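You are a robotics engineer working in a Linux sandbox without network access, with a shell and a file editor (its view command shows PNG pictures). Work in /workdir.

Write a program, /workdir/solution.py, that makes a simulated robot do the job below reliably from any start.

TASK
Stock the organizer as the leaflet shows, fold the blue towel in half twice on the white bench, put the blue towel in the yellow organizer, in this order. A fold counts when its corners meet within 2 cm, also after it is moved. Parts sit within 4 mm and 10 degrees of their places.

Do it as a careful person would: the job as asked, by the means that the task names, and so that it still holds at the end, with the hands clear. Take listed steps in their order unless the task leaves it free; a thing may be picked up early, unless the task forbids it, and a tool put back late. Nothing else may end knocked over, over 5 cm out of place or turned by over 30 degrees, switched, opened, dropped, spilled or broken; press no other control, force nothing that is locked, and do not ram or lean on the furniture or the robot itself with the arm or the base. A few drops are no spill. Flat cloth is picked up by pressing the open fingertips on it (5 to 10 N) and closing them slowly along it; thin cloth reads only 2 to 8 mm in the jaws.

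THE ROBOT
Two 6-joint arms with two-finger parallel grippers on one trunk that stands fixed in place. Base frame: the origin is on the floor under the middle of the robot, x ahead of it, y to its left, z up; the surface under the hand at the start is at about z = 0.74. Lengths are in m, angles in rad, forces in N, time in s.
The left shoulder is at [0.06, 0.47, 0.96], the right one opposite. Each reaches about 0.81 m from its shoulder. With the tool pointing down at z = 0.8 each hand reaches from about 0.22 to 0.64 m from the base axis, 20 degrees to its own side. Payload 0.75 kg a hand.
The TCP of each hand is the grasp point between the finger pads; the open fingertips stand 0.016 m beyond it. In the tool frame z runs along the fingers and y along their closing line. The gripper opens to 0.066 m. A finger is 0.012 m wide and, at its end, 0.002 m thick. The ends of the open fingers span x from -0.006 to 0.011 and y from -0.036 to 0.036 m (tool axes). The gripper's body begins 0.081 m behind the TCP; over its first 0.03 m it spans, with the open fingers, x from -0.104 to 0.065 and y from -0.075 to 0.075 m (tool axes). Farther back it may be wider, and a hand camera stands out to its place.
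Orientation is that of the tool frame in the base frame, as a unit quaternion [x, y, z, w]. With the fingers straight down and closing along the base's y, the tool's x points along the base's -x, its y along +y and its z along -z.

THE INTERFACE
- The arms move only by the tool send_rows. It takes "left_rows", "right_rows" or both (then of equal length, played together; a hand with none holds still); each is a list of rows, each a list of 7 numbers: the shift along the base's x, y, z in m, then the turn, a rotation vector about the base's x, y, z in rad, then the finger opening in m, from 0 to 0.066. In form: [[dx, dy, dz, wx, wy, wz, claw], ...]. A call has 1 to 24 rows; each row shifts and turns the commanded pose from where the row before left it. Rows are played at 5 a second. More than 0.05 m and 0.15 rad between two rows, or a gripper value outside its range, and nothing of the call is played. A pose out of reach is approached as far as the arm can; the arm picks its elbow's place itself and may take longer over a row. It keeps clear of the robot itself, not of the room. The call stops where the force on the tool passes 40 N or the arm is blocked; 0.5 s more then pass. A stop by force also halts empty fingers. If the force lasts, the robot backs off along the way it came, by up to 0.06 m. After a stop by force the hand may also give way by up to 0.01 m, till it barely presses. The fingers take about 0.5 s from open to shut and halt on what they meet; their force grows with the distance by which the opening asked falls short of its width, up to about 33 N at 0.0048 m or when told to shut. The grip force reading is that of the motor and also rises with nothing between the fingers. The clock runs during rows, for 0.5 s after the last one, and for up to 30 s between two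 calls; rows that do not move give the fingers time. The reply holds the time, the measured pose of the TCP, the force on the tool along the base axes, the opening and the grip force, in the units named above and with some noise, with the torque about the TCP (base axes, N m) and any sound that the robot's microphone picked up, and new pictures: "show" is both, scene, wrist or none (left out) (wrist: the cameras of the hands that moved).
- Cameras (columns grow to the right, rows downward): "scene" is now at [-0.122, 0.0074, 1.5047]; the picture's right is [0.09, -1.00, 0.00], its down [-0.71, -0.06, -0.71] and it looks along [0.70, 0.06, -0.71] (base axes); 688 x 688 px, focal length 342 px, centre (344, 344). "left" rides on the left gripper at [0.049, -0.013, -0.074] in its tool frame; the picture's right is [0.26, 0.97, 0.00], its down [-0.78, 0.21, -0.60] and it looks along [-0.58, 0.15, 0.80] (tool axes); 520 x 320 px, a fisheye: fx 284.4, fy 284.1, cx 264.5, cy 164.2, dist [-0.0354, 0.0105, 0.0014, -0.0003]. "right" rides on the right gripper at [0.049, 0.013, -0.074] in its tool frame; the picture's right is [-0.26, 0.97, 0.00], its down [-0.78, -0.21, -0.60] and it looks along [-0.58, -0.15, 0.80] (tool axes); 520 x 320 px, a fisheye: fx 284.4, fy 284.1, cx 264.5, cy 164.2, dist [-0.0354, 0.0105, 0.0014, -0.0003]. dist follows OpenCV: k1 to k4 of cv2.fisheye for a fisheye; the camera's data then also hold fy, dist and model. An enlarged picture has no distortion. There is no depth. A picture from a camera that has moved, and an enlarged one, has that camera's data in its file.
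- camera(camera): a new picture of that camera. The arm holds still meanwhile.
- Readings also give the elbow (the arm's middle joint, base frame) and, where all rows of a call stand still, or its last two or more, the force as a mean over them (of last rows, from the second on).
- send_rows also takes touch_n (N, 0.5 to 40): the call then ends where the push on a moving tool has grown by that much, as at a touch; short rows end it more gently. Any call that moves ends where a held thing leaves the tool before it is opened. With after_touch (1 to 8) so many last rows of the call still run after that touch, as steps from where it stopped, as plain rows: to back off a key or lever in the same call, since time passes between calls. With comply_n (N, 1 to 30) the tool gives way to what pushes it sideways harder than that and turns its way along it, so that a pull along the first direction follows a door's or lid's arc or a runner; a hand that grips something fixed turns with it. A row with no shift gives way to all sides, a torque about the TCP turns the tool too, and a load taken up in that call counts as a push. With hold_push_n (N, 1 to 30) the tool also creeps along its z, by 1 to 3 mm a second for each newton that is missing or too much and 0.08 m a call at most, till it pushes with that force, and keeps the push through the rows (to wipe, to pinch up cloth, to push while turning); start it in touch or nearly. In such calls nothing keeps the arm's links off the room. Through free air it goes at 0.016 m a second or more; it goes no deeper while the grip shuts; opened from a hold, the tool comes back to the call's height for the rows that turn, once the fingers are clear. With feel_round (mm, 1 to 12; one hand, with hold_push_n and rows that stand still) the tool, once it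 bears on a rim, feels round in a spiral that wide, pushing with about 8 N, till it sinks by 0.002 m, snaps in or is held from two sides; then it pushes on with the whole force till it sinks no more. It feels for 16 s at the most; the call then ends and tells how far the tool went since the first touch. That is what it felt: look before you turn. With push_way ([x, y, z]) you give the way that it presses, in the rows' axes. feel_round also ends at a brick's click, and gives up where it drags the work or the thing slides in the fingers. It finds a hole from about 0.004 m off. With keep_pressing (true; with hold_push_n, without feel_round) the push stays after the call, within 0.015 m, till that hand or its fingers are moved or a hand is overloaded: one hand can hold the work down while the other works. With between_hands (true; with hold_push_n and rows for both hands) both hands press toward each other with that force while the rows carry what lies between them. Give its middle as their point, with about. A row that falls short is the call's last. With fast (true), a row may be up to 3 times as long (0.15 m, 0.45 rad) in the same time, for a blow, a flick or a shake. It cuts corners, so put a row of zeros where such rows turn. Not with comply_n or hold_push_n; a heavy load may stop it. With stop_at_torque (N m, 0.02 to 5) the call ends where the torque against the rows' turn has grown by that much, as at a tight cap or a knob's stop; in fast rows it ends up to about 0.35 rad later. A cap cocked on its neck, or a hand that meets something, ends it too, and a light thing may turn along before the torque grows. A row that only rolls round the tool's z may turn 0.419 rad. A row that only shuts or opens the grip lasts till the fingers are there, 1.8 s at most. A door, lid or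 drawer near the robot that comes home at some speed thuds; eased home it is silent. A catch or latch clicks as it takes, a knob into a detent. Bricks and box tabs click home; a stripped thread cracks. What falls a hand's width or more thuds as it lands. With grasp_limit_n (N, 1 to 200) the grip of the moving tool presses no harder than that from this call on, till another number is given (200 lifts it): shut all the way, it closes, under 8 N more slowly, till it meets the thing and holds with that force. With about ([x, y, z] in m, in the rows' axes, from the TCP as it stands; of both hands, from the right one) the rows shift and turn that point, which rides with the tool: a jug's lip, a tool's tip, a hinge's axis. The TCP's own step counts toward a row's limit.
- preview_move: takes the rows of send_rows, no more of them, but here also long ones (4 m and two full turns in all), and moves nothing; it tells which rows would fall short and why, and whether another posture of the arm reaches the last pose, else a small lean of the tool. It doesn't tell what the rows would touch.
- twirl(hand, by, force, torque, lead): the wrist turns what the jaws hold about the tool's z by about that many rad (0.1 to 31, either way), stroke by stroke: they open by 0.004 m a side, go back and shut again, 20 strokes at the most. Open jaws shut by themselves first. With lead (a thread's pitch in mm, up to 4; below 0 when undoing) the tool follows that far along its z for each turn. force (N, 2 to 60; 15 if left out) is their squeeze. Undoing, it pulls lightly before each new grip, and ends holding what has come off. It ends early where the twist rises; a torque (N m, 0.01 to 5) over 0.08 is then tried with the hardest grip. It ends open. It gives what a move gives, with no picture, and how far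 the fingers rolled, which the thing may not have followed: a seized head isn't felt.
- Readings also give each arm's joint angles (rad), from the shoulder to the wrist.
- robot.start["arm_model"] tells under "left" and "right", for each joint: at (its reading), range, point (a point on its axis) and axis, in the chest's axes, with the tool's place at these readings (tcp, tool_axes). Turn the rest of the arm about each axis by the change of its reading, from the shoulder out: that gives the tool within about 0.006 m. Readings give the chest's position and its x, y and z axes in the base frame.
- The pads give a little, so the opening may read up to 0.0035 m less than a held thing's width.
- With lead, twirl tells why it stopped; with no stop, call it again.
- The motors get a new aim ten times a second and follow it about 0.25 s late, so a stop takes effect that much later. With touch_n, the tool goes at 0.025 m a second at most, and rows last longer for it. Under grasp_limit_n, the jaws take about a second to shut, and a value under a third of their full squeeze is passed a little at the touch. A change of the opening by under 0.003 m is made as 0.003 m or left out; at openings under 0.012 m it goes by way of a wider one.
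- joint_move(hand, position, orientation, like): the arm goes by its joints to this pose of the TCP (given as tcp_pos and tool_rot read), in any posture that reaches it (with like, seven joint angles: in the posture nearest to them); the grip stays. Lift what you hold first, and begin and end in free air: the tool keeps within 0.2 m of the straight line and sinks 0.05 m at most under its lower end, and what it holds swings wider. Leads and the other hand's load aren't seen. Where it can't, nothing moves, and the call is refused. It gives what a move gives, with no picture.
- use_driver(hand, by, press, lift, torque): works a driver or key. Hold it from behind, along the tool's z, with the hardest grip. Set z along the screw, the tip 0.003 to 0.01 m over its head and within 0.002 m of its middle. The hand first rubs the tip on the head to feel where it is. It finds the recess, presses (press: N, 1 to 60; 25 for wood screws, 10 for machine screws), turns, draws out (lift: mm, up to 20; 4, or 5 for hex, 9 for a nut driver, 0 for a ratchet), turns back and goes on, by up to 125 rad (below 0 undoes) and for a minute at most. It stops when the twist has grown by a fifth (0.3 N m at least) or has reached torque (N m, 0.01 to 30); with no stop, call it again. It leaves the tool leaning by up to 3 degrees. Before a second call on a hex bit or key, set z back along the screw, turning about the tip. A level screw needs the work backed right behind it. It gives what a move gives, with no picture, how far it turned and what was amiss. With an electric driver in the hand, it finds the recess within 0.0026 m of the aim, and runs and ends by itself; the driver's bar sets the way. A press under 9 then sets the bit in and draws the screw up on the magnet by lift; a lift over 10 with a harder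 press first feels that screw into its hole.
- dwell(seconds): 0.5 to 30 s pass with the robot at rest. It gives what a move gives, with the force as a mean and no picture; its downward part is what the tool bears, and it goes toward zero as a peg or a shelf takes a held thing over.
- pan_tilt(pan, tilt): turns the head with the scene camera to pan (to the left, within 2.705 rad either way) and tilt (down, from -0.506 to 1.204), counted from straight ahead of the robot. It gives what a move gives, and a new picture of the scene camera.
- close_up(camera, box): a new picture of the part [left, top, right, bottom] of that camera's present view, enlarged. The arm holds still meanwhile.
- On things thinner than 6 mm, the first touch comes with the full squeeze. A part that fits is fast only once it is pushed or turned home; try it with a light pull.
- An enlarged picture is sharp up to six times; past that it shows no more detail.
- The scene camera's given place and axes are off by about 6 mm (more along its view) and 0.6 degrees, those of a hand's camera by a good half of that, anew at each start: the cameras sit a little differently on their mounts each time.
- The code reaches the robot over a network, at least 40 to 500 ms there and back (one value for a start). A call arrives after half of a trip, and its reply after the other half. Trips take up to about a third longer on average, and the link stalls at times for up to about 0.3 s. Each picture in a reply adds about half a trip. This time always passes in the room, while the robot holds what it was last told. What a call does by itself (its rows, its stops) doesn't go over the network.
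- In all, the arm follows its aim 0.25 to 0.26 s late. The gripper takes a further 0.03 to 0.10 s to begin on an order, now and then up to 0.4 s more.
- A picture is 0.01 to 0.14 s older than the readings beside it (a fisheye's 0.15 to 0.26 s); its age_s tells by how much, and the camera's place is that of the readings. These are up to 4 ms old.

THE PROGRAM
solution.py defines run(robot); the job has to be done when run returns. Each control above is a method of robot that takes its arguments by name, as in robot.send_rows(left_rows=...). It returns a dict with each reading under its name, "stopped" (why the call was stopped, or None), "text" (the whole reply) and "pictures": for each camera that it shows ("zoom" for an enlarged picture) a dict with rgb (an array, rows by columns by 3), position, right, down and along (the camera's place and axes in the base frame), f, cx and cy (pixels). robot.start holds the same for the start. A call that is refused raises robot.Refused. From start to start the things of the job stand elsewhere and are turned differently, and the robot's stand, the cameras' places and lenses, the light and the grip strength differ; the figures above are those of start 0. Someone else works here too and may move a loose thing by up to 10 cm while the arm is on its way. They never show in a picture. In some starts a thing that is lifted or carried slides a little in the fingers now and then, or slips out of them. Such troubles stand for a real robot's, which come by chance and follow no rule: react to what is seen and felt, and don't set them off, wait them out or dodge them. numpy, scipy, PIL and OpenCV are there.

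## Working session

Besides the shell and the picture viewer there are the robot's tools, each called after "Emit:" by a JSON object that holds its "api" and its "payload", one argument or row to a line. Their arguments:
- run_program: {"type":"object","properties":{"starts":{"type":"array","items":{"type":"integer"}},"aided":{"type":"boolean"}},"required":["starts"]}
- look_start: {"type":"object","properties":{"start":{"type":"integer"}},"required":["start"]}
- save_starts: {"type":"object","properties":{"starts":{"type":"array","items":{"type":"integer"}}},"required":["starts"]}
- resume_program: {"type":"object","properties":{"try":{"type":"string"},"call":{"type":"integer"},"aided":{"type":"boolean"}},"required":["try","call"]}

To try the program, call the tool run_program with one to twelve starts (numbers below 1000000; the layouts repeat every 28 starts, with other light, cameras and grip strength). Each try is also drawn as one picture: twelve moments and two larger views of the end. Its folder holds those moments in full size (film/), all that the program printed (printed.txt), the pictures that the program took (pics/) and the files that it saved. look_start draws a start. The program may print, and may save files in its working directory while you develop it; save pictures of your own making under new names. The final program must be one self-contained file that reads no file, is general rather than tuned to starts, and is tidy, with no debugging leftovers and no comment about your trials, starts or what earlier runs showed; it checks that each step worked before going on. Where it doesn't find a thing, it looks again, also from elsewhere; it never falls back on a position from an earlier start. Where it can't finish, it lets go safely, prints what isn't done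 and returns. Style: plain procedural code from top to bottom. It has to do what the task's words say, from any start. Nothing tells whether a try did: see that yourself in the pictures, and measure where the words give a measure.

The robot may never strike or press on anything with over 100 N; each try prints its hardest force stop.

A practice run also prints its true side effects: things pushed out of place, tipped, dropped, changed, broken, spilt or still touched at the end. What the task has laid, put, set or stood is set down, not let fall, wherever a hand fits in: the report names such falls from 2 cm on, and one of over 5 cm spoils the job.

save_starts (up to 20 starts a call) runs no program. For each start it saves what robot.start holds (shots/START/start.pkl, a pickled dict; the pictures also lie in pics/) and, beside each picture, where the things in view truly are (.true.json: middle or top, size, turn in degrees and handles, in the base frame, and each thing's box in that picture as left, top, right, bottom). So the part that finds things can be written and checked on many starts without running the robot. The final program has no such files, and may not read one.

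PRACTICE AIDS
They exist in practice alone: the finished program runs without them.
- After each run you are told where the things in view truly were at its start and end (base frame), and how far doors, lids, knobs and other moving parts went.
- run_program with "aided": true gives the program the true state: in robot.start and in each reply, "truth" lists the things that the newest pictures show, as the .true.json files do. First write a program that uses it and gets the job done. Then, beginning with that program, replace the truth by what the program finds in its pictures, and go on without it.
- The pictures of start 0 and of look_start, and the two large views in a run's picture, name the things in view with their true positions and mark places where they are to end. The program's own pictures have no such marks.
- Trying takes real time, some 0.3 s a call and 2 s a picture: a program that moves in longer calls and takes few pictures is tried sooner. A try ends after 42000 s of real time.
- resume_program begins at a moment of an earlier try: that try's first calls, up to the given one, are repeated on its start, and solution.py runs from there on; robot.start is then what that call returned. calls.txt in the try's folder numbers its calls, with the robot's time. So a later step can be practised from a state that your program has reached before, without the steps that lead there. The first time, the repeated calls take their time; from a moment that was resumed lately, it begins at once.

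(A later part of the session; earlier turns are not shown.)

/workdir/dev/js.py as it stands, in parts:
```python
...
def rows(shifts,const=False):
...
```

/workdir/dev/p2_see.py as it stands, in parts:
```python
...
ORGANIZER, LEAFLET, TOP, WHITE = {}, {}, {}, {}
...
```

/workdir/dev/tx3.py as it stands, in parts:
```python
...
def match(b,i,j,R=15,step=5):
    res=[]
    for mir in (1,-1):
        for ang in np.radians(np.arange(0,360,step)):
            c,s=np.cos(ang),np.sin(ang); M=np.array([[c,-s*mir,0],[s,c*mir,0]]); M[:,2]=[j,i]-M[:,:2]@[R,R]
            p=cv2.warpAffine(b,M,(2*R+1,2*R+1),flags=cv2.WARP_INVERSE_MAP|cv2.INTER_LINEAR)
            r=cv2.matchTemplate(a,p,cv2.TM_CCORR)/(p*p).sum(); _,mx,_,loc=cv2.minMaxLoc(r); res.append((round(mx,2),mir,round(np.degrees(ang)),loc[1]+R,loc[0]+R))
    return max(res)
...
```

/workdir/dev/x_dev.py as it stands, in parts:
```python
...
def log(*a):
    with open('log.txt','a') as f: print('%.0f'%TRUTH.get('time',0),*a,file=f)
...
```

Emit:
{"api": "run_program", "payload": {
  "starts": [0,1,2,3,4,6,7,8,9,13,21,23],
  "aided": true
}}

```text
start 0: the program ran to its end; ended at 760 s after 374 calls; force stops 0; side effects: none; picture: runs/081_start0/film.png
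truly, at the start (base frame, m): yellow organizer middle [0.462, 0.026, 0.755], turned -81.0 degrees; brass pipe nipple middle [0.318, -0.196, 0.759], turned -177.0 degrees; brass pipe nipple middle [0.632, -0.241, 0.765], turned 127.0 degrees; brass pipe nipple middle [0.553, -0.187, 0.772], turned 106.0 degrees; brass pipe nipple middle [0.576, -0.286, 0.778], turned -31.0 degrees; brass pipe nipple middle [0.661, -0.173, 0.784], turned -54.0 degrees; brass pipe nipple middle [0.438, -0.279, 0.791], turned -87.0 degrees; black pipe nipple middle [0.552, -0.35, 0.759], turned -84.0 degrees; black pipe nipple middle [0.343, -0.355, 0.765], turned -179.0 degrees; black pipe nipple middle [0.451, -0.177, 0.772], turned -65.0 degrees; black pipe nipple middle [0.296, -0.277, 0.778], turned 66.0 degrees; black pipe nipple middle [0.35, -0.257, 0.784], turned 119.0 degrees; black pipe nipple middle [0.504, -0.215, 0.791], turned 176.0 degrees; blue towel middle [0.475, 0.37, 0.755], its own corners [[0.439, 0.372, 0.741], [0.402, 0.289, 0.764], [0.508, 0.244, 0.741], [0.585, 0.468, 0.741]], 36% lying open; white bench top [0.595, 0.215, 0.74], turned -90.0 degrees; yellow organizer top [0.516, 0.034, 0.744], turned -81.0 degrees
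truly, at the end (base frame, m): yellow organizer middle [0.498, -0.236, 0.755], turned -83.0 degrees; brass pipe nipple middle [0.318, -0.209, 0.759], turned 175.0 degrees; brass pipe nipple middle [0.649, -0.358, 0.765], turned 128.0 degrees; brass pipe nipple middle [0.574, -0.367, 0.772], turned 94.0 degrees; brass pipe nipple middle [0.595, -0.364, 0.778], turned -14.0 degrees; brass pipe nipple middle [0.671, -0.195, 0.784], turned -32.0 degrees; brass pipe nipple middle [0.45, -0.381, 0.791], turned -91.0 degrees; black pipe nipple middle [0.551, -0.372, 0.759], turned -89.0 degrees; black pipe nipple middle [0.335, -0.372, 0.765], turned 151.0 degrees; black pipe nipple middle [0.477, -0.381, 0.772], turned -66.0 degrees; black pipe nipple middle [0.296, -0.277, 0.778], turned 66.0 degrees; black pipe nipple middle [0.369, -0.393, 0.784], turned 132.0 degrees; black pipe nipple middle [0.525, -0.375, 0.791], turned 174.0 degrees; blue towel middle [0.643, 0.338, 0.748], its own corners [[0.479, 0.44, 0.764], [0.65, 0.242, 0.741], [0.8, 0.263, 0.742], [0.714, 0.424, 0.741]], 37% lying open; white bench top [0.595, 0.215, 0.74], turned -90.0 degrees; yellow organizer top [0.553, -0.23, 0.744], turned -83.0 degrees

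start 1: the program ran to its end; ended at 756 s after 386 calls; force stops 1, the hardest at 40 N; side effects: none; picture: runs/081_start1/film.png
truly, at the start (base frame, m): yellow organizer middle [0.446, -0.05, 0.755], turned -85.0 degrees; brass pipe nipple middle [0.336, -0.472, 0.759], turned 51.0 degrees; brass pipe nipple middle [0.516, -0.472, 0.765], turned -138.0 degrees; brass pipe nipple middle [0.331, -0.346, 0.772], turned -148.0 degrees; brass pipe nipple middle [0.554, -0.382, 0.778], turned -109.0 degrees; brass pipe nipple middle [0.467, -0.331, 0.784], turned -79.0 degrees; brass pipe nipple middle [0.523, -0.337, 0.791], turned -104.0 degrees; black pipe nipple middle [0.323, -0.417, 0.759], turned 140.0 degrees; black pipe nipple middle [0.461, -0.405, 0.765], turned -107.0 degrees; black pipe nipple middle [0.614, -0.409, 0.772], turned -130.0 degrees; black pipe nipple middle [0.602, -0.286, 0.778], turned -171.0 degrees; black pipe nipple middle [0.404, -0.255, 0.784], turned 164.0 degrees; black pipe nipple middle [0.399, -0.379, 0.791], turned -154.0 degrees; blue towel middle [0.504, 0.28, 0.757], its own corners [[0.467, 0.289, 0.741], [0.41, 0.219, 0.771], [0.48, 0.223, 0.769], [0.613, 0.371, 0.741]], 29% lying open; white bench top [0.595, 0.115, 0.74], turned -90.0 degrees; yellow organizer top [0.501, -0.045, 0.744], turned -85.0 degrees
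truly, at the end (base frame, m): yellow organizer middle [0.466, -0.234, 0.755], turned -84.0 degrees; brass pipe nipple middle [0.336, -0.472, 0.759], turned 51.0 degrees; brass pipe nipple middle [0.516, -0.472, 0.765], turned -138.0 degrees; brass pipe nipple middle [0.335, -0.387, 0.772], turned -150.0 degrees; brass pipe nipple middle [0.554, -0.382, 0.778], turned -109.0 degrees; brass pipe nipple middle [0.472, -0.373, 0.784], turned -74.0 degrees; brass pipe nipple middle [0.526, -0.367, 0.791], turned -105.0 degrees; black pipe nipple middle [0.323, -0.417, 0.759], turned 140.0 degrees; black pipe nipple middle [0.612, -0.361, 0.778], turned -170.0 degrees; black pipe nipple middle [0.422, -0.381, 0.784], turned 169.0 degrees; black pipe nipple middle [0.396, -0.384, 0.791], turned -159.0 degrees; blue towel middle [0.415, 0.168, 0.744], its own corners [[0.383, 0.024, 0.741], [0.338, 0.302, 0.741], [0.345, 0.313, 0.743], [0.344, 0.023, 0.741]], 45% lying open; white bench top [0.595, 0.115, 0.74], turned -90.0 degrees; yellow organizer top [0.52, -0.229, 0.744], turned -84.0 degrees; leaflet middle [0.778, -0.191, 0.873], turned -98.0 degrees

start 2: the program ran to its end; ended at 454 s after 238 calls; force stops 1, the hardest at 50 N; side effects: none; picture: runs/081_start2/film.png
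truly, at the start (base frame, m): yellow organizer middle [0.496, -0.048, 0.755], turned -92.0 degrees; brass pipe nipple middle [0.428, -0.571, 0.759], turned -101.0 degrees; brass pipe nipple middle [0.574, -0.489, 0.765], turned -70.0 degrees; brass pipe nipple middle [0.501, -0.33, 0.772], turned 42.0 degrees; brass pipe nipple middle [0.412, -0.303, 0.778], turned -93.0 degrees; brass pipe nipple middle [0.498, -0.497, 0.784], turned -75.0 degrees; brass pipe nipple middle [0.469, -0.414, 0.791], turned -71.0 degrees; black pipe nipple middle [0.575, -0.31, 0.759], turned -9.0 degrees; black pipe nipple middle [0.295, -0.163, 0.765], turned -162.0 degrees; black pipe nipple middle [0.402, -0.382, 0.772], turned 151.0 degrees; black pipe nipple middle [0.494, -0.55, 0.778], turned 115.0 degrees; black pipe nipple middle [0.408, -0.444, 0.784], turned 148.0 degrees; black pipe nipple middle [0.682, -0.489, 0.791], turned -122.0 degrees; blue towel middle [0.528, 0.185, 0.757], its own corners [[0.49, 0.174, 0.741], [0.49, 0.097, 0.776], [0.531, 0.08, 0.779], [0.66, 0.287, 0.741]], 37% lying open; white bench top [0.595, 0.015, 0.74], turned -90.0 degrees; yellow organizer top [0.551, -0.05, 0.744], turned -92.0 degrees
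truly, at the end (base frame, m): yellow organizer middle [0.486, -0.034, 0.755], turned -83.0 degrees; brass pipe nipple middle [0.428, -0.571, 0.759], turned -101.0 degrees; brass pipe nipple middle [0.574, -0.489, 0.765], turned -70.0 degrees; brass pipe nipple middle [0.535, -0.327, 0.751], turned -24.0 degrees; brass pipe nipple middle [0.458, -0.18, 0.751], turned -83.0 degrees; brass pipe nipple middle [0.498, -0.497, 0.784], turned -75.0 degrees; brass pipe nipple middle [0.522, -0.383, 0.75], turned -60.0 degrees; black pipe nipple middle [0.588, -0.362, 0.759], turned 4.0 degrees; black pipe nipple middle [0.295, -0.163, 0.765], turned -162.0 degrees; black pipe nipple middle [0.353, -0.454, 0.753], turned 68.0 degrees; black pipe nipple middle [0.494, -0.55, 0.778], turned 115.0 degrees; black pipe nipple middle [0.408, -0.444, 0.784], turned 148.0 degrees; black pipe nipple middle [0.682, -0.489, 0.791], turned -122.0 degrees; blue towel middle [0.538, -0.033, 0.749], its own corners [[0.457, 0.024, 0.755], [0.451, 0.013, 0.746], [0.45, 0.014, 0.748], [0.46, 0.034, 0.755]], 26% lying open; white bench top [0.595, 0.015, 0.74], turned -90.0 degrees; yellow organizer top [0.541, -0.027, 0.744], turned -83.0 degrees

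start 3: the program ran to its end; ended at 755 s after 426 calls; force stops 0; side effects: none; picture: runs/081_start3/film.png
truly, at the start (base frame, m): yellow organizer middle [0.454, 0.026, 0.755], turned -97.0 degrees; brass pipe nipple middle [0.612, -0.342, 0.759], turned -51.0 degrees; brass pipe nipple middle [0.526, -0.206, 0.765], turned -89.0 degrees; brass pipe nipple middle [0.437, -0.463, 0.772], turned 41.0 degrees; brass pipe nipple middle [0.469, -0.266, 0.778], turned -14.0 degrees; brass pipe nipple middle [0.562, -0.349, 0.784], turned -77.0 degrees; brass pipe nipple middle [0.322, -0.283, 0.791], turned -83.0 degrees; black pipe nipple middle [0.282, -0.424, 0.759], turned -104.0 degrees; black pipe nipple middle [0.622, -0.466, 0.765], turned -30.0 degrees; black pipe nipple middle [0.497, -0.489, 0.772], turned 43.0 degrees; black pipe nipple middle [0.578, -0.289, 0.778], turned 92.0 degrees; black pipe nipple middle [0.479, -0.374, 0.784], turned -3.0 degrees; black pipe nipple middle [0.708, -0.415, 0.791], turned 74.0 degrees; blue towel middle [0.442, 0.368, 0.759], its own corners [[0.412, 0.346, 0.741], [0.407, 0.279, 0.771], [0.415, 0.29, 0.766], [0.477, 0.482, 0.741]], 27% lying open; white bench top [0.595, 0.115, 0.74], turned -90.0 degrees; yellow organizer top [0.508, 0.019, 0.744], turned -97.0 degrees
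truly, at the end (base frame, m): yellow organizer middle [0.446, -0.218, 0.755], turned -90.0 degrees; brass pipe nipple middle [0.526, -0.356, 0.765], turned -105.0 degrees; brass pipe nipple middle [0.437, -0.463, 0.772], turned 41.0 degrees; brass pipe nipple middle [0.47, -0.357, 0.778], turned -29.0 degrees; brass pipe nipple middle [0.559, -0.356, 0.784], turned -80.0 degrees; brass pipe nipple middle [0.324, -0.357, 0.791], turned -78.0 degrees; black pipe nipple middle [0.282, -0.424, 0.759], turned -104.0 degrees; black pipe nipple middle [0.622, -0.466, 0.765], turned -30.0 degrees; black pipe nipple middle [0.497, -0.489, 0.772], turned 43.0 degrees; black pipe nipple middle [0.583, -0.359, 0.778], turned 80.0 degrees; black pipe nipple middle [0.48, -0.378, 0.784], turned -2.0 degrees; black pipe nipple middle [0.708, -0.415, 0.791], turned 74.0 degrees; blue towel middle [0.44, 0.293, 0.751], its own corners [[0.383, 0.429, 0.765], [0.47, 0.207, 0.764], [0.457, 0.114, 0.741], [0.329, 0.284, 0.751]], 37% lying open; white bench top [0.595, 0.115, 0.74], turned -90.0 degrees; yellow organizer top [0.501, -0.218, 0.744], turned -90.0 degrees; hose cap middle [0.31, -0.78, 0.748], turned -90.0 degrees

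start 4: the program ran to its end; ended at 757 s after 381 calls; force stops 0; side effects: shop towel is still touched; picture: runs/081_start4/film.png
truly, at the start (base frame, m): yellow organizer middle [0.461, -0.116, 0.755], turned -77.0 degrees; brass pipe nipple middle [0.355, -0.426, 0.759], turned -150.0 degrees; brass pipe nipple middle [0.473, -0.485, 0.765], turned -69.0 degrees; brass pipe nipple middle [0.483, -0.543, 0.772], turned 27.0 degrees; brass pipe nipple middle [0.467, -0.326, 0.778], turned -135.0 degrees; brass pipe nipple middle [0.417, -0.4, 0.784], turned -84.0 degrees; brass pipe nipple middle [0.46, -0.404, 0.791], turned -114.0 degrees; black pipe nipple middle [0.606, -0.369, 0.759], turned -52.0 degrees; black pipe nipple middle [0.307, -0.377, 0.765], turned 61.0 degrees; black pipe nipple middle [0.297, -0.431, 0.772], turned -125.0 degrees; black pipe nipple middle [0.533, -0.572, 0.778], turned -158.0 degrees; black pipe nipple middle [0.301, -0.547, 0.784], turned -127.0 degrees; black pipe nipple middle [0.285, -0.485, 0.791], turned -60.0 degrees; blue towel middle [0.546, 0.248, 0.757], its own corners [[0.511, 0.255, 0.741], [0.455, 0.204, 0.759], [0.48, 0.204, 0.758], [0.665, 0.303, 0.741]], 30% lying open; white bench top [0.595, 0.015, 0.74], turned -90.0 degrees; yellow organizer top [0.515, -0.103, 0.744], turned -77.0 degrees
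truly, at the end (base frame, m): yellow organizer middle [0.475, -0.204, 0.755], turned -88.0 degrees; brass pipe nipple middle [0.355, -0.426, 0.759], turned -150.0 degrees; brass pipe nipple middle [0.473, -0.485, 0.765], turned -69.0 degrees; brass pipe nipple middle [0.483, -0.543, 0.772], turned 27.0 degrees; brass pipe nipple middle [0.467, -0.343, 0.778], turned -134.0 degrees; brass pipe nipple middle [0.417, -0.4, 0.784], turned -84.0 degrees; brass pipe nipple middle [0.46, -0.404, 0.791], turned -114.0 degrees; black pipe nipple middle [0.606, -0.369, 0.759], turned -52.0 degrees; black pipe nipple middle [0.307, -0.377, 0.765], turned 61.0 degrees; black pipe nipple middle [0.297, -0.431, 0.772], turned -125.0 degrees; black pipe nipple middle [0.533, -0.572, 0.778], turned -158.0 degrees; black pipe nipple middle [0.301, -0.547, 0.784], turned -127.0 degrees; black pipe nipple middle [0.285, -0.485, 0.791], turned -60.0 degrees; blue towel middle [0.348, 0.133, 1.006], its own corners [[0.369, 0.243, 0.916], [0.363, 0.007, 0.975], [0.317, 0.036, 0.887], [0.324, 0.29, 1.008]], 19% lying open; white bench top [0.595, 0.015, 0.74], turned -90.0 degrees; yellow organizer top [0.53, -0.202, 0.744], turned -88.0 degrees

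start 6: the program ran to its end; ended at 724 s after 356 calls; force stops 2, the hardest at 47 N; side effects: none; picture: runs/081_start6/film.png
truly, at the start (base frame, m): yellow organizer middle [0.545, 0.011, 0.755], turned 4.0 degrees; brass pipe nipple middle [0.48, -0.306, 0.759], turned -107.0 degrees; brass pipe nipple middle [0.571, -0.476, 0.765], turned 33.0 degrees; brass pipe nipple middle [0.42, -0.244, 0.772], turned 158.0 degrees; brass pipe nipple middle [0.664, -0.391, 0.778], turned -115.0 degrees; brass pipe nipple middle [0.544, -0.302, 0.784], turned -59.0 degrees; brass pipe nipple middle [0.573, -0.247, 0.791], turned -77.0 degrees; black pipe nipple middle [0.694, -0.209, 0.759], turned 169.0 degrees; black pipe nipple middle [0.39, -0.454, 0.765], turned 31.0 degrees; black pipe nipple middle [0.612, -0.393, 0.772], turned -93.0 degrees; black pipe nipple middle [0.657, -0.459, 0.778], turned -100.0 degrees; black pipe nipple middle [0.497, -0.37, 0.784], turned 50.0 degrees; black pipe nipple middle [0.487, -0.462, 0.791], turned -159.0 degrees; blue towel middle [0.6, 0.361, 0.758], its own corners [[0.577, 0.347, 0.741], [0.552, 0.28, 0.76], [0.653, 0.236, 0.741], [0.686, 0.464, 0.741]], 31% lying open; white bench top [0.695, 0.115, 0.74], turned -90.0 degrees; yellow organizer top [0.541, 0.066, 0.744], turned 4.0 degrees
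truly, at the end (base frame, m): yellow organizer middle [0.549, 0.004, 0.755], turned 4.0 degrees; brass pipe nipple middle [0.487, -0.418, 0.759], turned -111.0 degrees; brass pipe nipple middle [0.571, -0.476, 0.765], turned 33.0 degrees; brass pipe nipple middle [0.42, -0.244, 0.772], turned 158.0 degrees; brass pipe nipple middle [0.694, -0.401, 0.75], turned -77.0 degrees; brass pipe nipple middle [0.565, -0.37, 0.751], turned 10.0 degrees; brass pipe nipple middle [0.622, -0.364, 0.75], turned -169.0 degrees; black pipe nipple middle [0.725, -0.367, 0.759], turned 163.0 degrees; black pipe nipple middle [0.39, -0.454, 0.765], turned 31.0 degrees; black pipe nipple middle [0.662, -0.348, 0.753], turned 100.0 degrees; black pipe nipple middle [0.657, -0.459, 0.778], turned -100.0 degrees; black pipe nipple middle [0.546, -0.433, 0.753], turned 79.0 degrees; black pipe nipple middle [0.487, -0.462, 0.791], turned -159.0 degrees; blue towel middle [0.536, 0.073, 0.748], its own corners [[0.462, 0.146, 0.749], [0.463, 0.145, 0.746], [0.462, 0.135, 0.759], [0.472, 0.157, 0.745]], 26% lying open; white bench top [0.695, 0.115, 0.74], turned -90.0 degrees; yellow organizer top [0.546, 0.059, 0.744], turned 4.0 degrees

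start 7: the program ran to its end; ended at 756 s after 405 calls; force stops 0; side effects: none; picture: runs/081_start7/film.png
truly, at the start (base frame, m): yellow organizer middle [0.514, 0.013, 0.755], turned -59.0 degrees; brass pipe nipple middle [0.39, -0.431, 0.759], turned -79.0 degrees; brass pipe nipple middle [0.627, -0.418, 0.765], turned -92.0 degrees; brass pipe nipple middle [0.658, -0.353, 0.772], turned 11.0 degrees; brass pipe nipple middle [0.317, -0.402, 0.778], turned -113.0 degrees; brass pipe nipple middle [0.546, -0.348, 0.784], turned -71.0 degrees; brass pipe nipple middle [0.603, -0.295, 0.791], turned -93.0 degrees; black pipe nipple middle [0.33, -0.281, 0.759], turned -46.0 degrees; black pipe nipple middle [0.455, -0.307, 0.765], turned 80.0 degrees; black pipe nipple middle [0.506, -0.253, 0.772], turned -53.0 degrees; black pipe nipple middle [0.413, -0.247, 0.778], turned 46.0 degrees; black pipe nipple middle [0.685, -0.255, 0.784], turned 71.0 degrees; black pipe nipple middle [0.376, -0.366, 0.791], turned -1.0 degrees; blue towel middle [0.542, 0.415, 0.759], its own corners [[0.508, 0.411, 0.741], [0.472, 0.345, 0.779], [0.486, 0.354, 0.769], [0.66, 0.499, 0.741]], 28% lying open; white bench top [0.645, 0.165, 0.74], turned -90.0 degrees; yellow organizer top [0.561, 0.041, 0.744], turned -59.0 degrees
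truly, at the end (base frame, m): yellow organizer middle [0.576, -0.186, 0.755], turned -81.0 degrees; brass pipe nipple middle [0.627, -0.418, 0.765], turned -92.0 degrees; brass pipe nipple middle [0.658, -0.353, 0.772], turned 11.0 degrees; brass pipe nipple middle [0.317, -0.402, 0.778], turned -113.0 degrees; brass pipe nipple middle [0.546, -0.348, 0.784], turned -71.0 degrees; brass pipe nipple middle [0.607, -0.321, 0.791], turned -93.0 degrees; black pipe nipple middle [0.33, -0.281, 0.759], turned -46.0 degrees; black pipe nipple middle [0.518, -0.337, 0.772], turned -51.0 degrees; black pipe nipple middle [0.405, -0.254, 0.778], turned 38.0 degrees; black pipe nipple middle [0.695, -0.311, 0.784], turned 66.0 degrees; black pipe nipple middle [0.376, -0.366, 0.791], turned -1.0 degrees; blue towel middle [0.437, 0.168, 0.744], its own corners [[0.551, 0.33, 0.741], [0.301, 0.31, 0.741], [0.323, 0.001, 0.748], [0.541, 0.07, 0.741]], 87% lying open; white bench top [0.645, 0.165, 0.74], turned -90.0 degrees; yellow organizer top [0.63, -0.178, 0.744], turned -81.0 degrees

start 8: the program ran to its end; ended at 756 s after 379 calls; force stops 0; side effects: shop towel is still touched; picture: runs/081_start8/film.png
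truly, at the start (base frame, m): yellow organizer middle [0.463, 0.069, 0.755], turned -90.0 degrees; brass pipe nipple middle [0.351, -0.344, 0.759], turned -5.0 degrees; brass pipe nipple middle [0.392, -0.268, 0.765], turned 15.0 degrees; brass pipe nipple middle [0.575, -0.324, 0.772], turned -14.0 degrees; brass pipe nipple middle [0.585, -0.185, 0.778], turned -59.0 degrees; brass pipe nipple middle [0.66, -0.266, 0.784], turned -92.0 degrees; brass pipe nipple middle [0.402, -0.135, 0.791], turned -70.0 degrees; black pipe nipple middle [0.542, -0.383, 0.759], turned -26.0 degrees; black pipe nipple middle [0.44, -0.207, 0.765], turned 59.0 degrees; black pipe nipple middle [0.319, -0.215, 0.772], turned -148.0 degrees; black pipe nipple middle [0.31, -0.29, 0.778], turned -125.0 degrees; black pipe nipple middle [0.387, -0.215, 0.784], turned 111.0 degrees; black pipe nipple middle [0.578, -0.233, 0.791], turned -139.0 degrees; blue towel middle [0.55, 0.379, 0.755], its own corners [[0.518, 0.353, 0.741], [0.513, 0.286, 0.771], [0.61, 0.261, 0.741], [0.599, 0.508, 0.741]], 34% lying open; white bench top [0.595, 0.215, 0.74], turned -90.0 degrees; yellow organizer top [0.518, 0.069, 0.744], turned -90.0 degrees
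truly, at the end (base frame, m): yellow organizer middle [0.469, -0.224, 0.755], turned -89.0 degrees; brass pipe nipple middle [0.352, -0.364, 0.759], turned -6.0 degrees; brass pipe nipple middle [0.398, -0.363, 0.765], turned 12.0 degrees; brass pipe nipple middle [0.575, -0.386, 0.772], turned -13.0 degrees; brass pipe nipple middle [0.6, -0.36, 0.778], turned -53.0 degrees; brass pipe nipple middle [0.66, -0.266, 0.784], turned -92.0 degrees; black pipe nipple middle [0.542, -0.383, 0.759], turned -26.0 degrees; black pipe nipple middle [0.328, -0.367, 0.772], turned -138.0 degrees; black pipe nipple middle [0.293, -0.345, 0.778], turned -173.0 degrees; black pipe nipple middle [0.375, -0.366, 0.784], turned 99.0 degrees; black pipe nipple middle [0.577, -0.363, 0.791], turned -170.0 degrees; blue towel middle [0.408, 0.142, 0.775], its own corners [[0.302, 0.043, 0.807], [0.452, 0.237, 0.79], [0.515, 0.265, 0.832], [0.369, 0.041, 0.782]], 31% lying open; white bench top [0.595, 0.215, 0.74], turned -90.0 degrees; yellow organizer top [0.524, -0.223, 0.744], turned -89.0 degrees; leaflet middle [0.774, 0.016, 0.873], turned -92.0 degrees

start 9: the program ran to its end; ended at 756 s after 349 calls; force stops 3, the hardest at 40 N; side effects: shop towel is still touched; picture: runs/081_start9/film.png
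truly, at the start (base frame, m): yellow organizer middle [0.57, 0.001, 0.755], turned -18.0 degrees; brass pipe nipple middle [0.788, -0.383, 0.759], turned -65.0 degrees; brass pipe nipple middle [0.569, -0.362, 0.765], turned 12.0 degrees; brass pipe nipple middle [0.57, -0.409, 0.772], turned -169.0 degrees; brass pipe nipple middle [0.44, -0.252, 0.778], turned 138.0 degrees; brass pipe nipple middle [0.658, -0.392, 0.784], turned -126.0 degrees; brass pipe nipple middle [0.497, -0.302, 0.791], turned -124.0 degrees; black pipe nipple middle [0.505, -0.496, 0.759], turned -163.0 degrees; black pipe nipple middle [0.493, -0.236, 0.765], turned 21.0 degrees; black pipe nipple middle [0.426, -0.348, 0.772], turned -81.0 degrees; black pipe nipple middle [0.725, -0.25, 0.778], turned 43.0 degrees; black pipe nipple middle [0.658, -0.45, 0.784], turned 101.0 degrees; black pipe nipple middle [0.617, -0.306, 0.791], turned -48.0 degrees; blue towel middle [0.629, 0.343, 0.758], its own corners [[0.595, 0.339, 0.741], [0.569, 0.258, 0.757], [0.699, 0.232, 0.741], [0.683, 0.446, 0.741]], 30% lying open; white bench top [0.695, 0.115, 0.74], turned -90.0 degrees; yellow organizer top [0.588, 0.053, 0.744], turned -18.0 degrees
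truly, at the end (base frame, m): yellow organizer middle [0.525, -0.278, 0.755], turned 15.0 degrees; brass pipe nipple middle [0.788, -0.383, 0.759], turned -65.0 degrees; brass pipe nipple middle [0.47, -0.473, 0.778], turned 118.0 degrees; brass pipe nipple middle [0.668, -0.422, 0.784], turned -133.0 degrees; black pipe nipple middle [0.446, -0.482, 0.772], turned -125.0 degrees; black pipe nipple middle [0.725, -0.25, 0.778], turned 43.0 degrees; black pipe nipple middle [0.658, -0.45, 0.784], turned 101.0 degrees; black pipe nipple middle [0.637, -0.432, 0.791], turned -71.0 degrees; blue towel middle [0.434, 0.107, 0.744], its own corners [[0.46, -0.083, 0.766], [0.424, -0.008, 0.741], [0.33, 0.296, 0.732], [0.569, 0.198, 0.742]], 70% lying open; white bench top [0.695, 0.115, 0.74], turned -90.0 degrees; yellow organizer top [0.511, -0.224, 0.744], turned 15.0 degrees; leaflet middle [0.888, -0.129, 0.873], turned -90.0 degrees

start 13: the program ran to its end; ended at 759 s after 348 calls; force stops 1, the hardest at 40 N; side effects: shop towel is still touched; picture: runs/081_start13/film.png
truly, at the start (base frame, m): yellow organizer middle [0.549, 0.05, 0.755], turned -84.0 degrees; brass pipe nipple middle [0.365, -0.392, 0.759], turned 3.0 degrees; brass pipe nipple middle [0.513, -0.13, 0.765], turned 133.0 degrees; brass pipe nipple middle [0.49, -0.4, 0.772], turned 91.0 degrees; brass pipe nipple middle [0.671, -0.443, 0.778], turned -31.0 degrees; brass pipe nipple middle [0.747, -0.384, 0.784], turned -51.0 degrees; brass pipe nipple middle [0.493, -0.27, 0.791], turned -124.0 degrees; black pipe nipple middle [0.406, -0.346, 0.759], turned -92.0 degrees; black pipe nipple middle [0.545, -0.246, 0.765], turned -73.0 degrees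; black pipe nipple middle [0.44, -0.393, 0.772], turned 69.0 degrees; black pipe nipple middle [0.525, -0.454, 0.778], turned -175.0 degrees; black pipe nipple middle [0.716, -0.496, 0.784], turned 145.0 degrees; black pipe nipple middle [0.569, -0.393, 0.791], turned 28.0 degrees; blue towel middle [0.618, 0.348, 0.758], its own corners [[0.585, 0.332, 0.741], [0.546, 0.269, 0.761], [0.642, 0.233, 0.741], [0.716, 0.42, 0.741]], 31% lying open; white bench top [0.695, 0.115, 0.74], turned -90.0 degrees; yellow organizer top [0.604, 0.056, 0.744], turned -84.0 degrees
truly, at the end (base frame, m): yellow organizer middle [0.585, -0.224, 0.755], turned -75.0 degrees; brass pipe nipple middle [0.365, -0.392, 0.759], turned 3.0 degrees; brass pipe nipple middle [0.671, -0.443, 0.778], turned -31.0 degrees; brass pipe nipple middle [0.747, -0.384, 0.784], turned -51.0 degrees; black pipe nipple middle [0.406, -0.346, 0.759], turned -92.0 degrees; black pipe nipple middle [0.572, -0.373, 0.765], turned -86.0 degrees; black pipe nipple middle [0.716, -0.496, 0.784], turned 145.0 degrees; black pipe nipple middle [0.569, -0.398, 0.791], turned 27.0 degrees; blue towel middle [0.504, 0.145, 0.743], its own corners [[0.638, 0.323, 0.755], [0.513, 0.075, 0.743], [0.423, -0.015, 0.76], [0.338, 0.24, 0.758]], 74% lying open; white bench top [0.695, 0.115, 0.74], turned -90.0 degrees; yellow organizer top [0.639, -0.21, 0.744], turned -75.0 degrees

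start 21: the program ran to its end; ended at 758 s after 392 calls; force stops 1, the hardest at 40 N; side effects: shop towel is still touched; picture: runs/081_start21/film.png
truly, at the start (base frame, m): yellow organizer middle [0.551, 0.069, 0.755], turned -87.0 degrees; brass pipe nipple middle [0.459, -0.17, 0.759], turned 138.0 degrees; brass pipe nipple middle [0.537, -0.349, 0.765], turned 120.0 degrees; brass pipe nipple middle [0.504, -0.218, 0.772], turned 123.0 degrees; brass pipe nipple middle [0.396, -0.277, 0.778], turned 5.0 degrees; brass pipe nipple middle [0.624, -0.3, 0.784], turned -90.0 degrees; brass pipe nipple middle [0.6, -0.208, 0.791], turned -80.0 degrees; black pipe nipple middle [0.713, -0.266, 0.759], turned 172.0 degrees; black pipe nipple middle [0.656, -0.213, 0.765], turned -73.0 degrees; black pipe nipple middle [0.634, -0.15, 0.772], turned 49.0 degrees; black pipe nipple middle [0.603, -0.356, 0.778], turned -128.0 degrees; black pipe nipple middle [0.496, -0.281, 0.784], turned -35.0 degrees; black pipe nipple middle [0.436, -0.335, 0.791], turned 64.0 degrees; blue towel middle [0.541, 0.403, 0.767], its own corners [[0.524, 0.402, 0.741], [0.476, 0.335, 0.762], [0.484, 0.338, 0.763], [0.579, 0.498, 0.741]], 19% lying open; white bench top [0.695, 0.215, 0.74], turned -90.0 degrees; yellow organizer top [0.606, 0.073, 0.744], turned -87.0 degrees
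truly, at the end (base frame, m): yellow organizer middle [0.573, -0.223, 0.755], turned -81.0 degrees; brass pipe nipple middle [0.48, -0.378, 0.759], turned 115.0 degrees; brass pipe nipple middle [0.547, -0.367, 0.765], turned 136.0 degrees; brass pipe nipple middle [0.526, -0.37, 0.772], turned 117.0 degrees; brass pipe nipple middle [0.395, -0.277, 0.778], turned 4.0 degrees; brass pipe nipple middle [0.633, -0.353, 0.784], turned -86.0 degrees; brass pipe nipple middle [0.612, -0.357, 0.791], turned -103.0 degrees; black pipe nipple middle [0.725, -0.342, 0.759], turned 166.0 degrees; black pipe nipple middle [0.682, -0.348, 0.765], turned -58.0 degrees; black pipe nipple middle [0.656, -0.352, 0.772], turned 39.0 degrees; black pipe nipple middle [0.598, -0.375, 0.778], turned -136.0 degrees; black pipe nipple middle [0.503, -0.377, 0.784], turned -57.0 degrees; black pipe nipple middle [0.445, -0.386, 0.791], turned 59.0 degrees; blue towel middle [0.471, 0.252, 0.748], its own corners [[0.477, 0.287, 0.741], [0.476, 0.126, 0.741], [0.594, 0.269, 0.754], [0.499, 0.454, 0.741]], 63% lying open; white bench top [0.695, 0.215, 0.74], turned -90.0 degrees; yellow organizer top [0.627, -0.214, 0.744], turned -81.0 degrees

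start 23: the program ran to its end; ended at 632 s after 351 calls; force stops 2, the hardest at 40 N; side effects: none; picture: runs/081_start23/film.png
truly, at the start (base frame, m): yellow organizer middle [0.513, -0.088, 0.755], turned -9.0 degrees; brass pipe nipple middle [0.446, -0.528, 0.759], turned -12.0 degrees; brass pipe nipple middle [0.487, -0.492, 0.765], turned 7.0 degrees; brass pipe nipple middle [0.614, -0.506, 0.772], turned 166.0 degrees; brass pipe nipple middle [0.395, -0.448, 0.778], turned -91.0 degrees; brass pipe nipple middle [0.507, -0.45, 0.784], turned -54.0 degrees; brass pipe nipple middle [0.435, -0.374, 0.791], turned -74.0 degrees; black pipe nipple middle [0.63, -0.369, 0.759], turned -26.0 degrees; black pipe nipple middle [0.539, -0.572, 0.765], turned 89.0 degrees; black pipe nipple middle [0.557, -0.481, 0.772], turned -109.0 degrees; black pipe nipple middle [0.474, -0.584, 0.778], turned 1.0 degrees; black pipe nipple middle [0.297, -0.368, 0.784], turned -14.0 degrees; black pipe nipple middle [0.375, -0.304, 0.791], turned -94.0 degrees; blue towel middle [0.504, 0.175, 0.758], its own corners [[0.471, 0.185, 0.741], [0.41, 0.114, 0.774], [0.471, 0.126, 0.769], [0.606, 0.26, 0.741]], 29% lying open; white bench top [0.595, 0.015, 0.74], turned -90.0 degrees; yellow organizer top [0.522, -0.033, 0.744], turned -9.0 degrees
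truly, at the end (base frame, m): yellow organizer middle [0.522, -0.083, 0.755], turned -11.0 degrees; brass pipe nipple middle [0.446, -0.528, 0.759], turned -12.0 degrees; brass pipe nipple middle [0.487, -0.492, 0.765], turned 7.0 degrees; brass pipe nipple middle [0.614, -0.506, 0.772], turned 166.0 degrees; brass pipe nipple middle [0.41, -0.413, 0.751], turned 11.0 degrees; brass pipe nipple middle [0.56, -0.467, 0.75], turned 120.0 degrees; brass pipe nipple middle [0.444, -0.384, 0.751], turned 11.0 degrees; black pipe nipple middle [0.64, -0.426, 0.759], turned -36.0 degrees; black pipe nipple middle [0.539, -0.572, 0.765], turned 89.0 degrees; black pipe nipple middle [0.566, -0.491, 0.772], turned -107.0 degrees; black pipe nipple middle [0.474, -0.584, 0.778], turned 1.0 degrees; black pipe nipple middle [0.297, -0.368, 0.784], turned -14.0 degrees; black pipe nipple middle [0.323, -0.423, 0.753], turned -111.0 degrees; blue towel middle [0.512, -0.01, 0.749], its own corners [[0.449, 0.067, 0.745], [0.446, 0.066, 0.747], [0.447, 0.075, 0.747], [0.458, 0.061, 0.751]], 25% lying open; white bench top [0.595, 0.015, 0.74], turned -90.0 degrees; yellow organizer top [0.533, -0.029, 0.744], turned -11.0 degrees
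```

```bash
cd /workdir; cat > dev/seq.py <<'E'
import sys,re,glob
run=sys.argv[1]
for d in sorted(glob.glob(f'/workdir/runs/{run}_start*'),key=lambda d:int(d.split('start')[-1])):
    out=[]
    for l in open(d+'/log.txt'):
        m=re.match(r'(\d+) TOP (\d+) (\w+) ?([\d.]*) ([\d.]+) \[',l)
        if m: out.append('%s%s:%d'%({'pair':'P','drag':'d','shake':'S','pull':'u','fold':'FOLD','turned':'w','staged':'st'}.get(m[3],m[3]+'_'),m[2],100*float(m[5])))
        m=re.match(r'\d+ +spread (-?1)',l)
        if m: out[-1]+='>' if m[1]=='1' else '<'
        if re.match(r'\d+ (GIVEUP|IN|END|NOT)',l): out.append('|'+' '.join(l.split()[:4]))
    print(d.split('start')[-1],' '.join(out))
E
python3 dev/seq.py 081; grep -H "FOLD1\|FOLD2\|TURNED\|PUT" runs/081_start*/log.txt | sed 's/runs.081_start//; s/.log.txt//; s/(array.*)//' | cut -c1-150
```

```text
0 d0:36 P1:66> P2:70< P3:75> P4:86< P5:71> P6:69< P7:67> FOLD8:92 F1_9:49 P10:49> d11:37 d12:37 |760 GIVEUP time limit
1 d0:28 d1:53 u2:73 P3:77> FOLD4:100 F1_5:51 P6:51> P7:33< P8:77> FOLD9:94 F1_10:49 w11:50 F2_12:27 S13:27 d14:28 P15:34> d16:56 d17:84 FOLD18:89 |756 GIVEUP time limit
2 d0:38 P1:53> FOLD2:97 F1_3:47 P4:47> P5:40< FOLD6:90 F1_7:52 w8:49 F2_9:26 st10:26 T_11:25 |431 IN True MAX |452 END MAX 24
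3 d0:27 P1:56> P2:66< P3:91> d4:20 d5:27 P6:31> S7:40 d8:33 P9:42> FOLD10:99 F1_11:53 P12:53> d13:40 u14:60 P15:71> P16:76< d17:70 u18:72 S19:72 d20:37 |755 GIVEUP time limit
4 d0:30 P1:56> P2:70< FOLD3:96 F1_4:45 P5:45> P6:40< P7:73> FOLD8:95 F1_9:47 P10:47> P11:33< d12:39 d13:40 P14:38> |756 GIVEUP time limit
6 d0:31 P1:48> P2:82< u3:89 P4:95> u5:98 P6:98< FOLD7:88 F1_8:46 d9:46 d10:55 P11:54> FOLD12:97 F1_13:52 w14:50 F2_15:26 st16:26 T_17:26 |695 IN True MAX |722 END MAX 27
7 d0:28 P1:62> FOLD2:81 F1_3:51 P4:51> d5:47 d6:66 d7:69 d8:75 P9:74> P10:72< P11:88> FOLD12:98 F1_13:50 P14:50> d15:34 d16:38 P17:39> P18:87 |755 GIVEUP time limit
8 d0:34 d1:51 d2:80 P3:87> FOLD4:93 F1_5:42 P6:42> P7:63< FOLD8:84 F1_9:48 P10:48> P11:34< d12:31 d13:30 d14:42 P15:42> |756 GIVEUP time limit
9 d0:30 P1:53> FOLD2:82 F1_3:47 P4:47> u5:36 d6:39 d7:40 d8:44 d9:43 P10:43> S11:31 d12:34 P13:38> d14:34 d15:42 P16:39> P17:68 |756 GIVEUP time limit
13 d0:31 P1:59> FOLD2:100 F1_3:53 P4:53> d5:56 d6:56 d7:56 u8:55 d9:60 d10:60 S11:68 d12:45 u13:52 P14:57> P15:72< d16:77 d17:78 P18:76 |758 GIVEUP time limit
21 d0:19 P1:24> d2:34 u3:37 d4:43 P5:45> P6:77< u7:66 P8:72> u9:91 S10:96 d11:36 d12:36 d13:36 d14:39 u15:38 P16:38> d17:35 S18:35 d19:41 u20:53 d21:56 d22:64 |758 GIVEUP time limit
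23 d0:30 d1:32 d2:76 d3:78 P4:79> FOLD5:99 F1_6:50 P7:50> FOLD8:100 F1_9:53 w10:51 w11:47 P12:47> FOLD13:99 F1_14:53 w15:49 F2_16:27 st17:27 T_18:25 |608 IN True MAX |631 END MAX 18
0:635 FOLD1 3-0[15,-47,0] 1-2[-6,40,11] False
1:221 FOLD1 0-1[3,-36,10] 3-2[-3,-18,1] False
1:430 FOLD1 0-1[-7,6,15] 3-2[-2,-7,0] True
1:453   TURNED 0-1[6,6,17] 3-2[-7,2,1] True
1:486 FOLD2 MAX 35 1-0[-22,-9,21] 3-0[-18,18,0] 0-2[11,-17,1] 1-2[-11,-26,22] 3-2[-7,1,1] 1-3[-4,-27,21] False
13:199 FOLD1 1-0[-55,-35,0] 2-3[8,-35,2] False
2:161 FOLD1 3-0[-51,6,0] 2-1[-15,30,0] False
2:335 FOLD1 3-0[0,9,12] 2-1[-3,3,3] True
2:356   TURNED 3-0[9,0,12] 2-1[2,2,3] True
2:387 FOLD2 MAX 25 0-1[19,-10,12] 2-1[2,1,1] 3-1[22,-9,9] 0-2[17,-11,11] 3-2[20,-10,8] 0-3[-3,-1,3] True
2:408   TURNED 0-1[7,19,12] 2-1[-2,1,1] 3-1[6,22,9] 0-2[9,18,11] 3-2[8,21,8] 0-3[1,-3,3] 
2:431 PUT 0-1[6,10,9] 2-1[-1,1,2] 3-1[10,20,8] 0-2[7,9,7] 3-2[11,19,6] 0-3[-4,-10,1]  [-7]
23:266 FOLD1 3-2[30,-3,8] False
23:365 FOLD1 1-0[-4,-9,8] 2-3[-7,-9,6] True
23:386   TURNED 1-0[-7,1,8] 2-3[-7,7,4] True
23:408   TURNED 1-0[-7,2,8] 2-3[-25,14,1] False
23:516 FOLD1 1-0[-6,-1,7] 2-3[-13,0,5] True
23:536   TURNED 1-0[-2,6,7] 2-3[-1,12,6] True
23:567 FOLD2 MAX 34 1-0[-3,5,6] 2-0[19,1,0] 3-0[14,-25,10] 3-1[17,-30,4] 1-2[-22,4,6] 3-2[-5,-26,10] True
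23:587   TURNED 1-0[-6,-3,4] 2-0[-3,18,0] 3-0[17,10,9] 3-1[23,13,5] 1-2[-3,-21,4] 3-2[20,-8,9] 
23:608 PUT 1-0[-3,-4,2] 2-0[-4,6,2] 3-0[11,-6,6] 2-1[-1,10,0] 3-1[14,-2,4] 3-2[15,-12,4]  [-5]
3:490 FOLD1 1-0[-43,26,9] 2-3[-24,42,6] False
4:253 FOLD1 3-0[-26,20,12] 2-1[-62,31,0] False
4:504 FOLD1 3-0[-31,-11,14] 2-1[-16,-10,6] False
6:416 FOLD1 1-0[17,4,14] 3-2[-34,25,32] False
6:566 FOLD1 0-1[0,3,5] 3-2[8,19,13] True
6:588   TURNED 0-1[3,0,2] 3-2[18,-10,14] True
6:625 FOLD2 MAX 32 2-0[-13,-4,19] 0-1[2,0,2] 2-1[-11,-4,21] 0-3[-7,16,3] 1-3[-9,16,1] 2-3[-20,12,22] True
6:648   TURNED 2-0[2,-12,19] 0-1[0,2,2] 2-1[2,-10,21] 0-3[-19,-3,3] 1-3[-19,-5,1] 2-3[-17,-15,22] 
6:664   TURNED 2-0[6,-9,19] 0-1[-1,2,2] 2-1[5,-7,21] 3-1[18,8,0] 0-3[-19,-6,2] 2-3[-13,-15,21] 
6:695 PUT 2-0[2,-12,11] 0-1[-2,1,2] 2-1[0,-11,13] 0-3[-12,-10,4] 1-3[-10,-11,2] 2-3[-10,-22,15]  [-7]
7:171 FOLD1 2-1[15,-15,0] 0-3[10,15,2] False
7:563 FOLD1 0-1[-1,-10,6] 3-2[-6,-26,1] False
8:226 FOLD1 1-0[-4,-15,19] 2-3[-5,-5,6] False
8:419 FOLD1 1-2[15,20,18] 0-3[-19,22,15] False
9:218 FOLD1  False
```

```bash
cd /workdir; cat dev/tops.py | head -20; python3 dev/tops.py 081 250 6 0:8-9 1:4-5 1:9-10 2:2-3 2:6-7 3:10-11 4:3-4 4:8-9 6:7-8 6:12-13 7:2-3 7:12-13 8:4-5 8:8-9 9:2-3 13:2-3 23:5-6 23:8-9
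```

```text
import sys,glob,cv2,numpy as np
# tops.py run size cols start:first-last ...
run,size,mc=sys.argv[1],int(sys.argv[2]),int(sys.argv[3]); rows=[]
for spec in sys.argv[4:]:
    s,*r=spec.split(':'); F=sorted(glob.glob(f'runs/{run}_start{s}/top*.png'))
    if r: a,b=map(int,r[0].split('-')); F=F[a:b+1]
    ims=[cv2.resize(cv2.imread(f),(size,size),interpolation=cv2.INTER_AREA) for f in F]
    rows+=[ims[i:i+mc] for i in range(0,len(ims),mc)]
n=max(map(len,rows))
cv2.imwrite('view/a.png',np.vstack([np.hstack(r+[r[0]*0]*(n-len(r))) for r in rows]))
```

View /workdir/view/a.png

```text
read_image /workdir/view/a.png failed: ret.returncode=1, ret.stderr=b'convert: the picture is 500x4500 pixels; each side may be at most 4096\n'
```

```bash
cd /workdir; python3 - <<'E'
s=open('dev/tops.py').read()
s=s.replace("rows+=[ims[i:i+mc] for i in range(0,len(ims),mc)]\n","rows+=[i[int(size*.2):int(size*.98),int(size*.12):int(size*.98)] if len(r) else i for i in ims]\nrows=[rows[i:i+mc] for i in range(0,len(rows),mc)]\n")
s=s.replace("ims=[cv2.resize(cv2.imread(f),(size,size),interpolation=cv2.INTER_AREA) for f in F]","ims=[cv2.putText(cv2.resize(cv2.imread(f),(size,size),interpolation=cv2.INTER_AREA),s+'.'+f[-6:-4],(int(size*.13),int(size*.26)),0,0.45,(0,0,200),1) for f in F]")
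open('dev/tops.py','w').write(s)
E
python3 dev/tops.py 081 300 6 0:8-9 1:4-5 1:9-10 2:2-3 2:6-7 3:10-11 4:3-4 4:8-9 6:7-8 6:12-13 7:2-3 7:12-13 8:4-5 8:8-9 9:2-3 13:2-3 23:5-6 23:8-9
```

```text
(no output)
```

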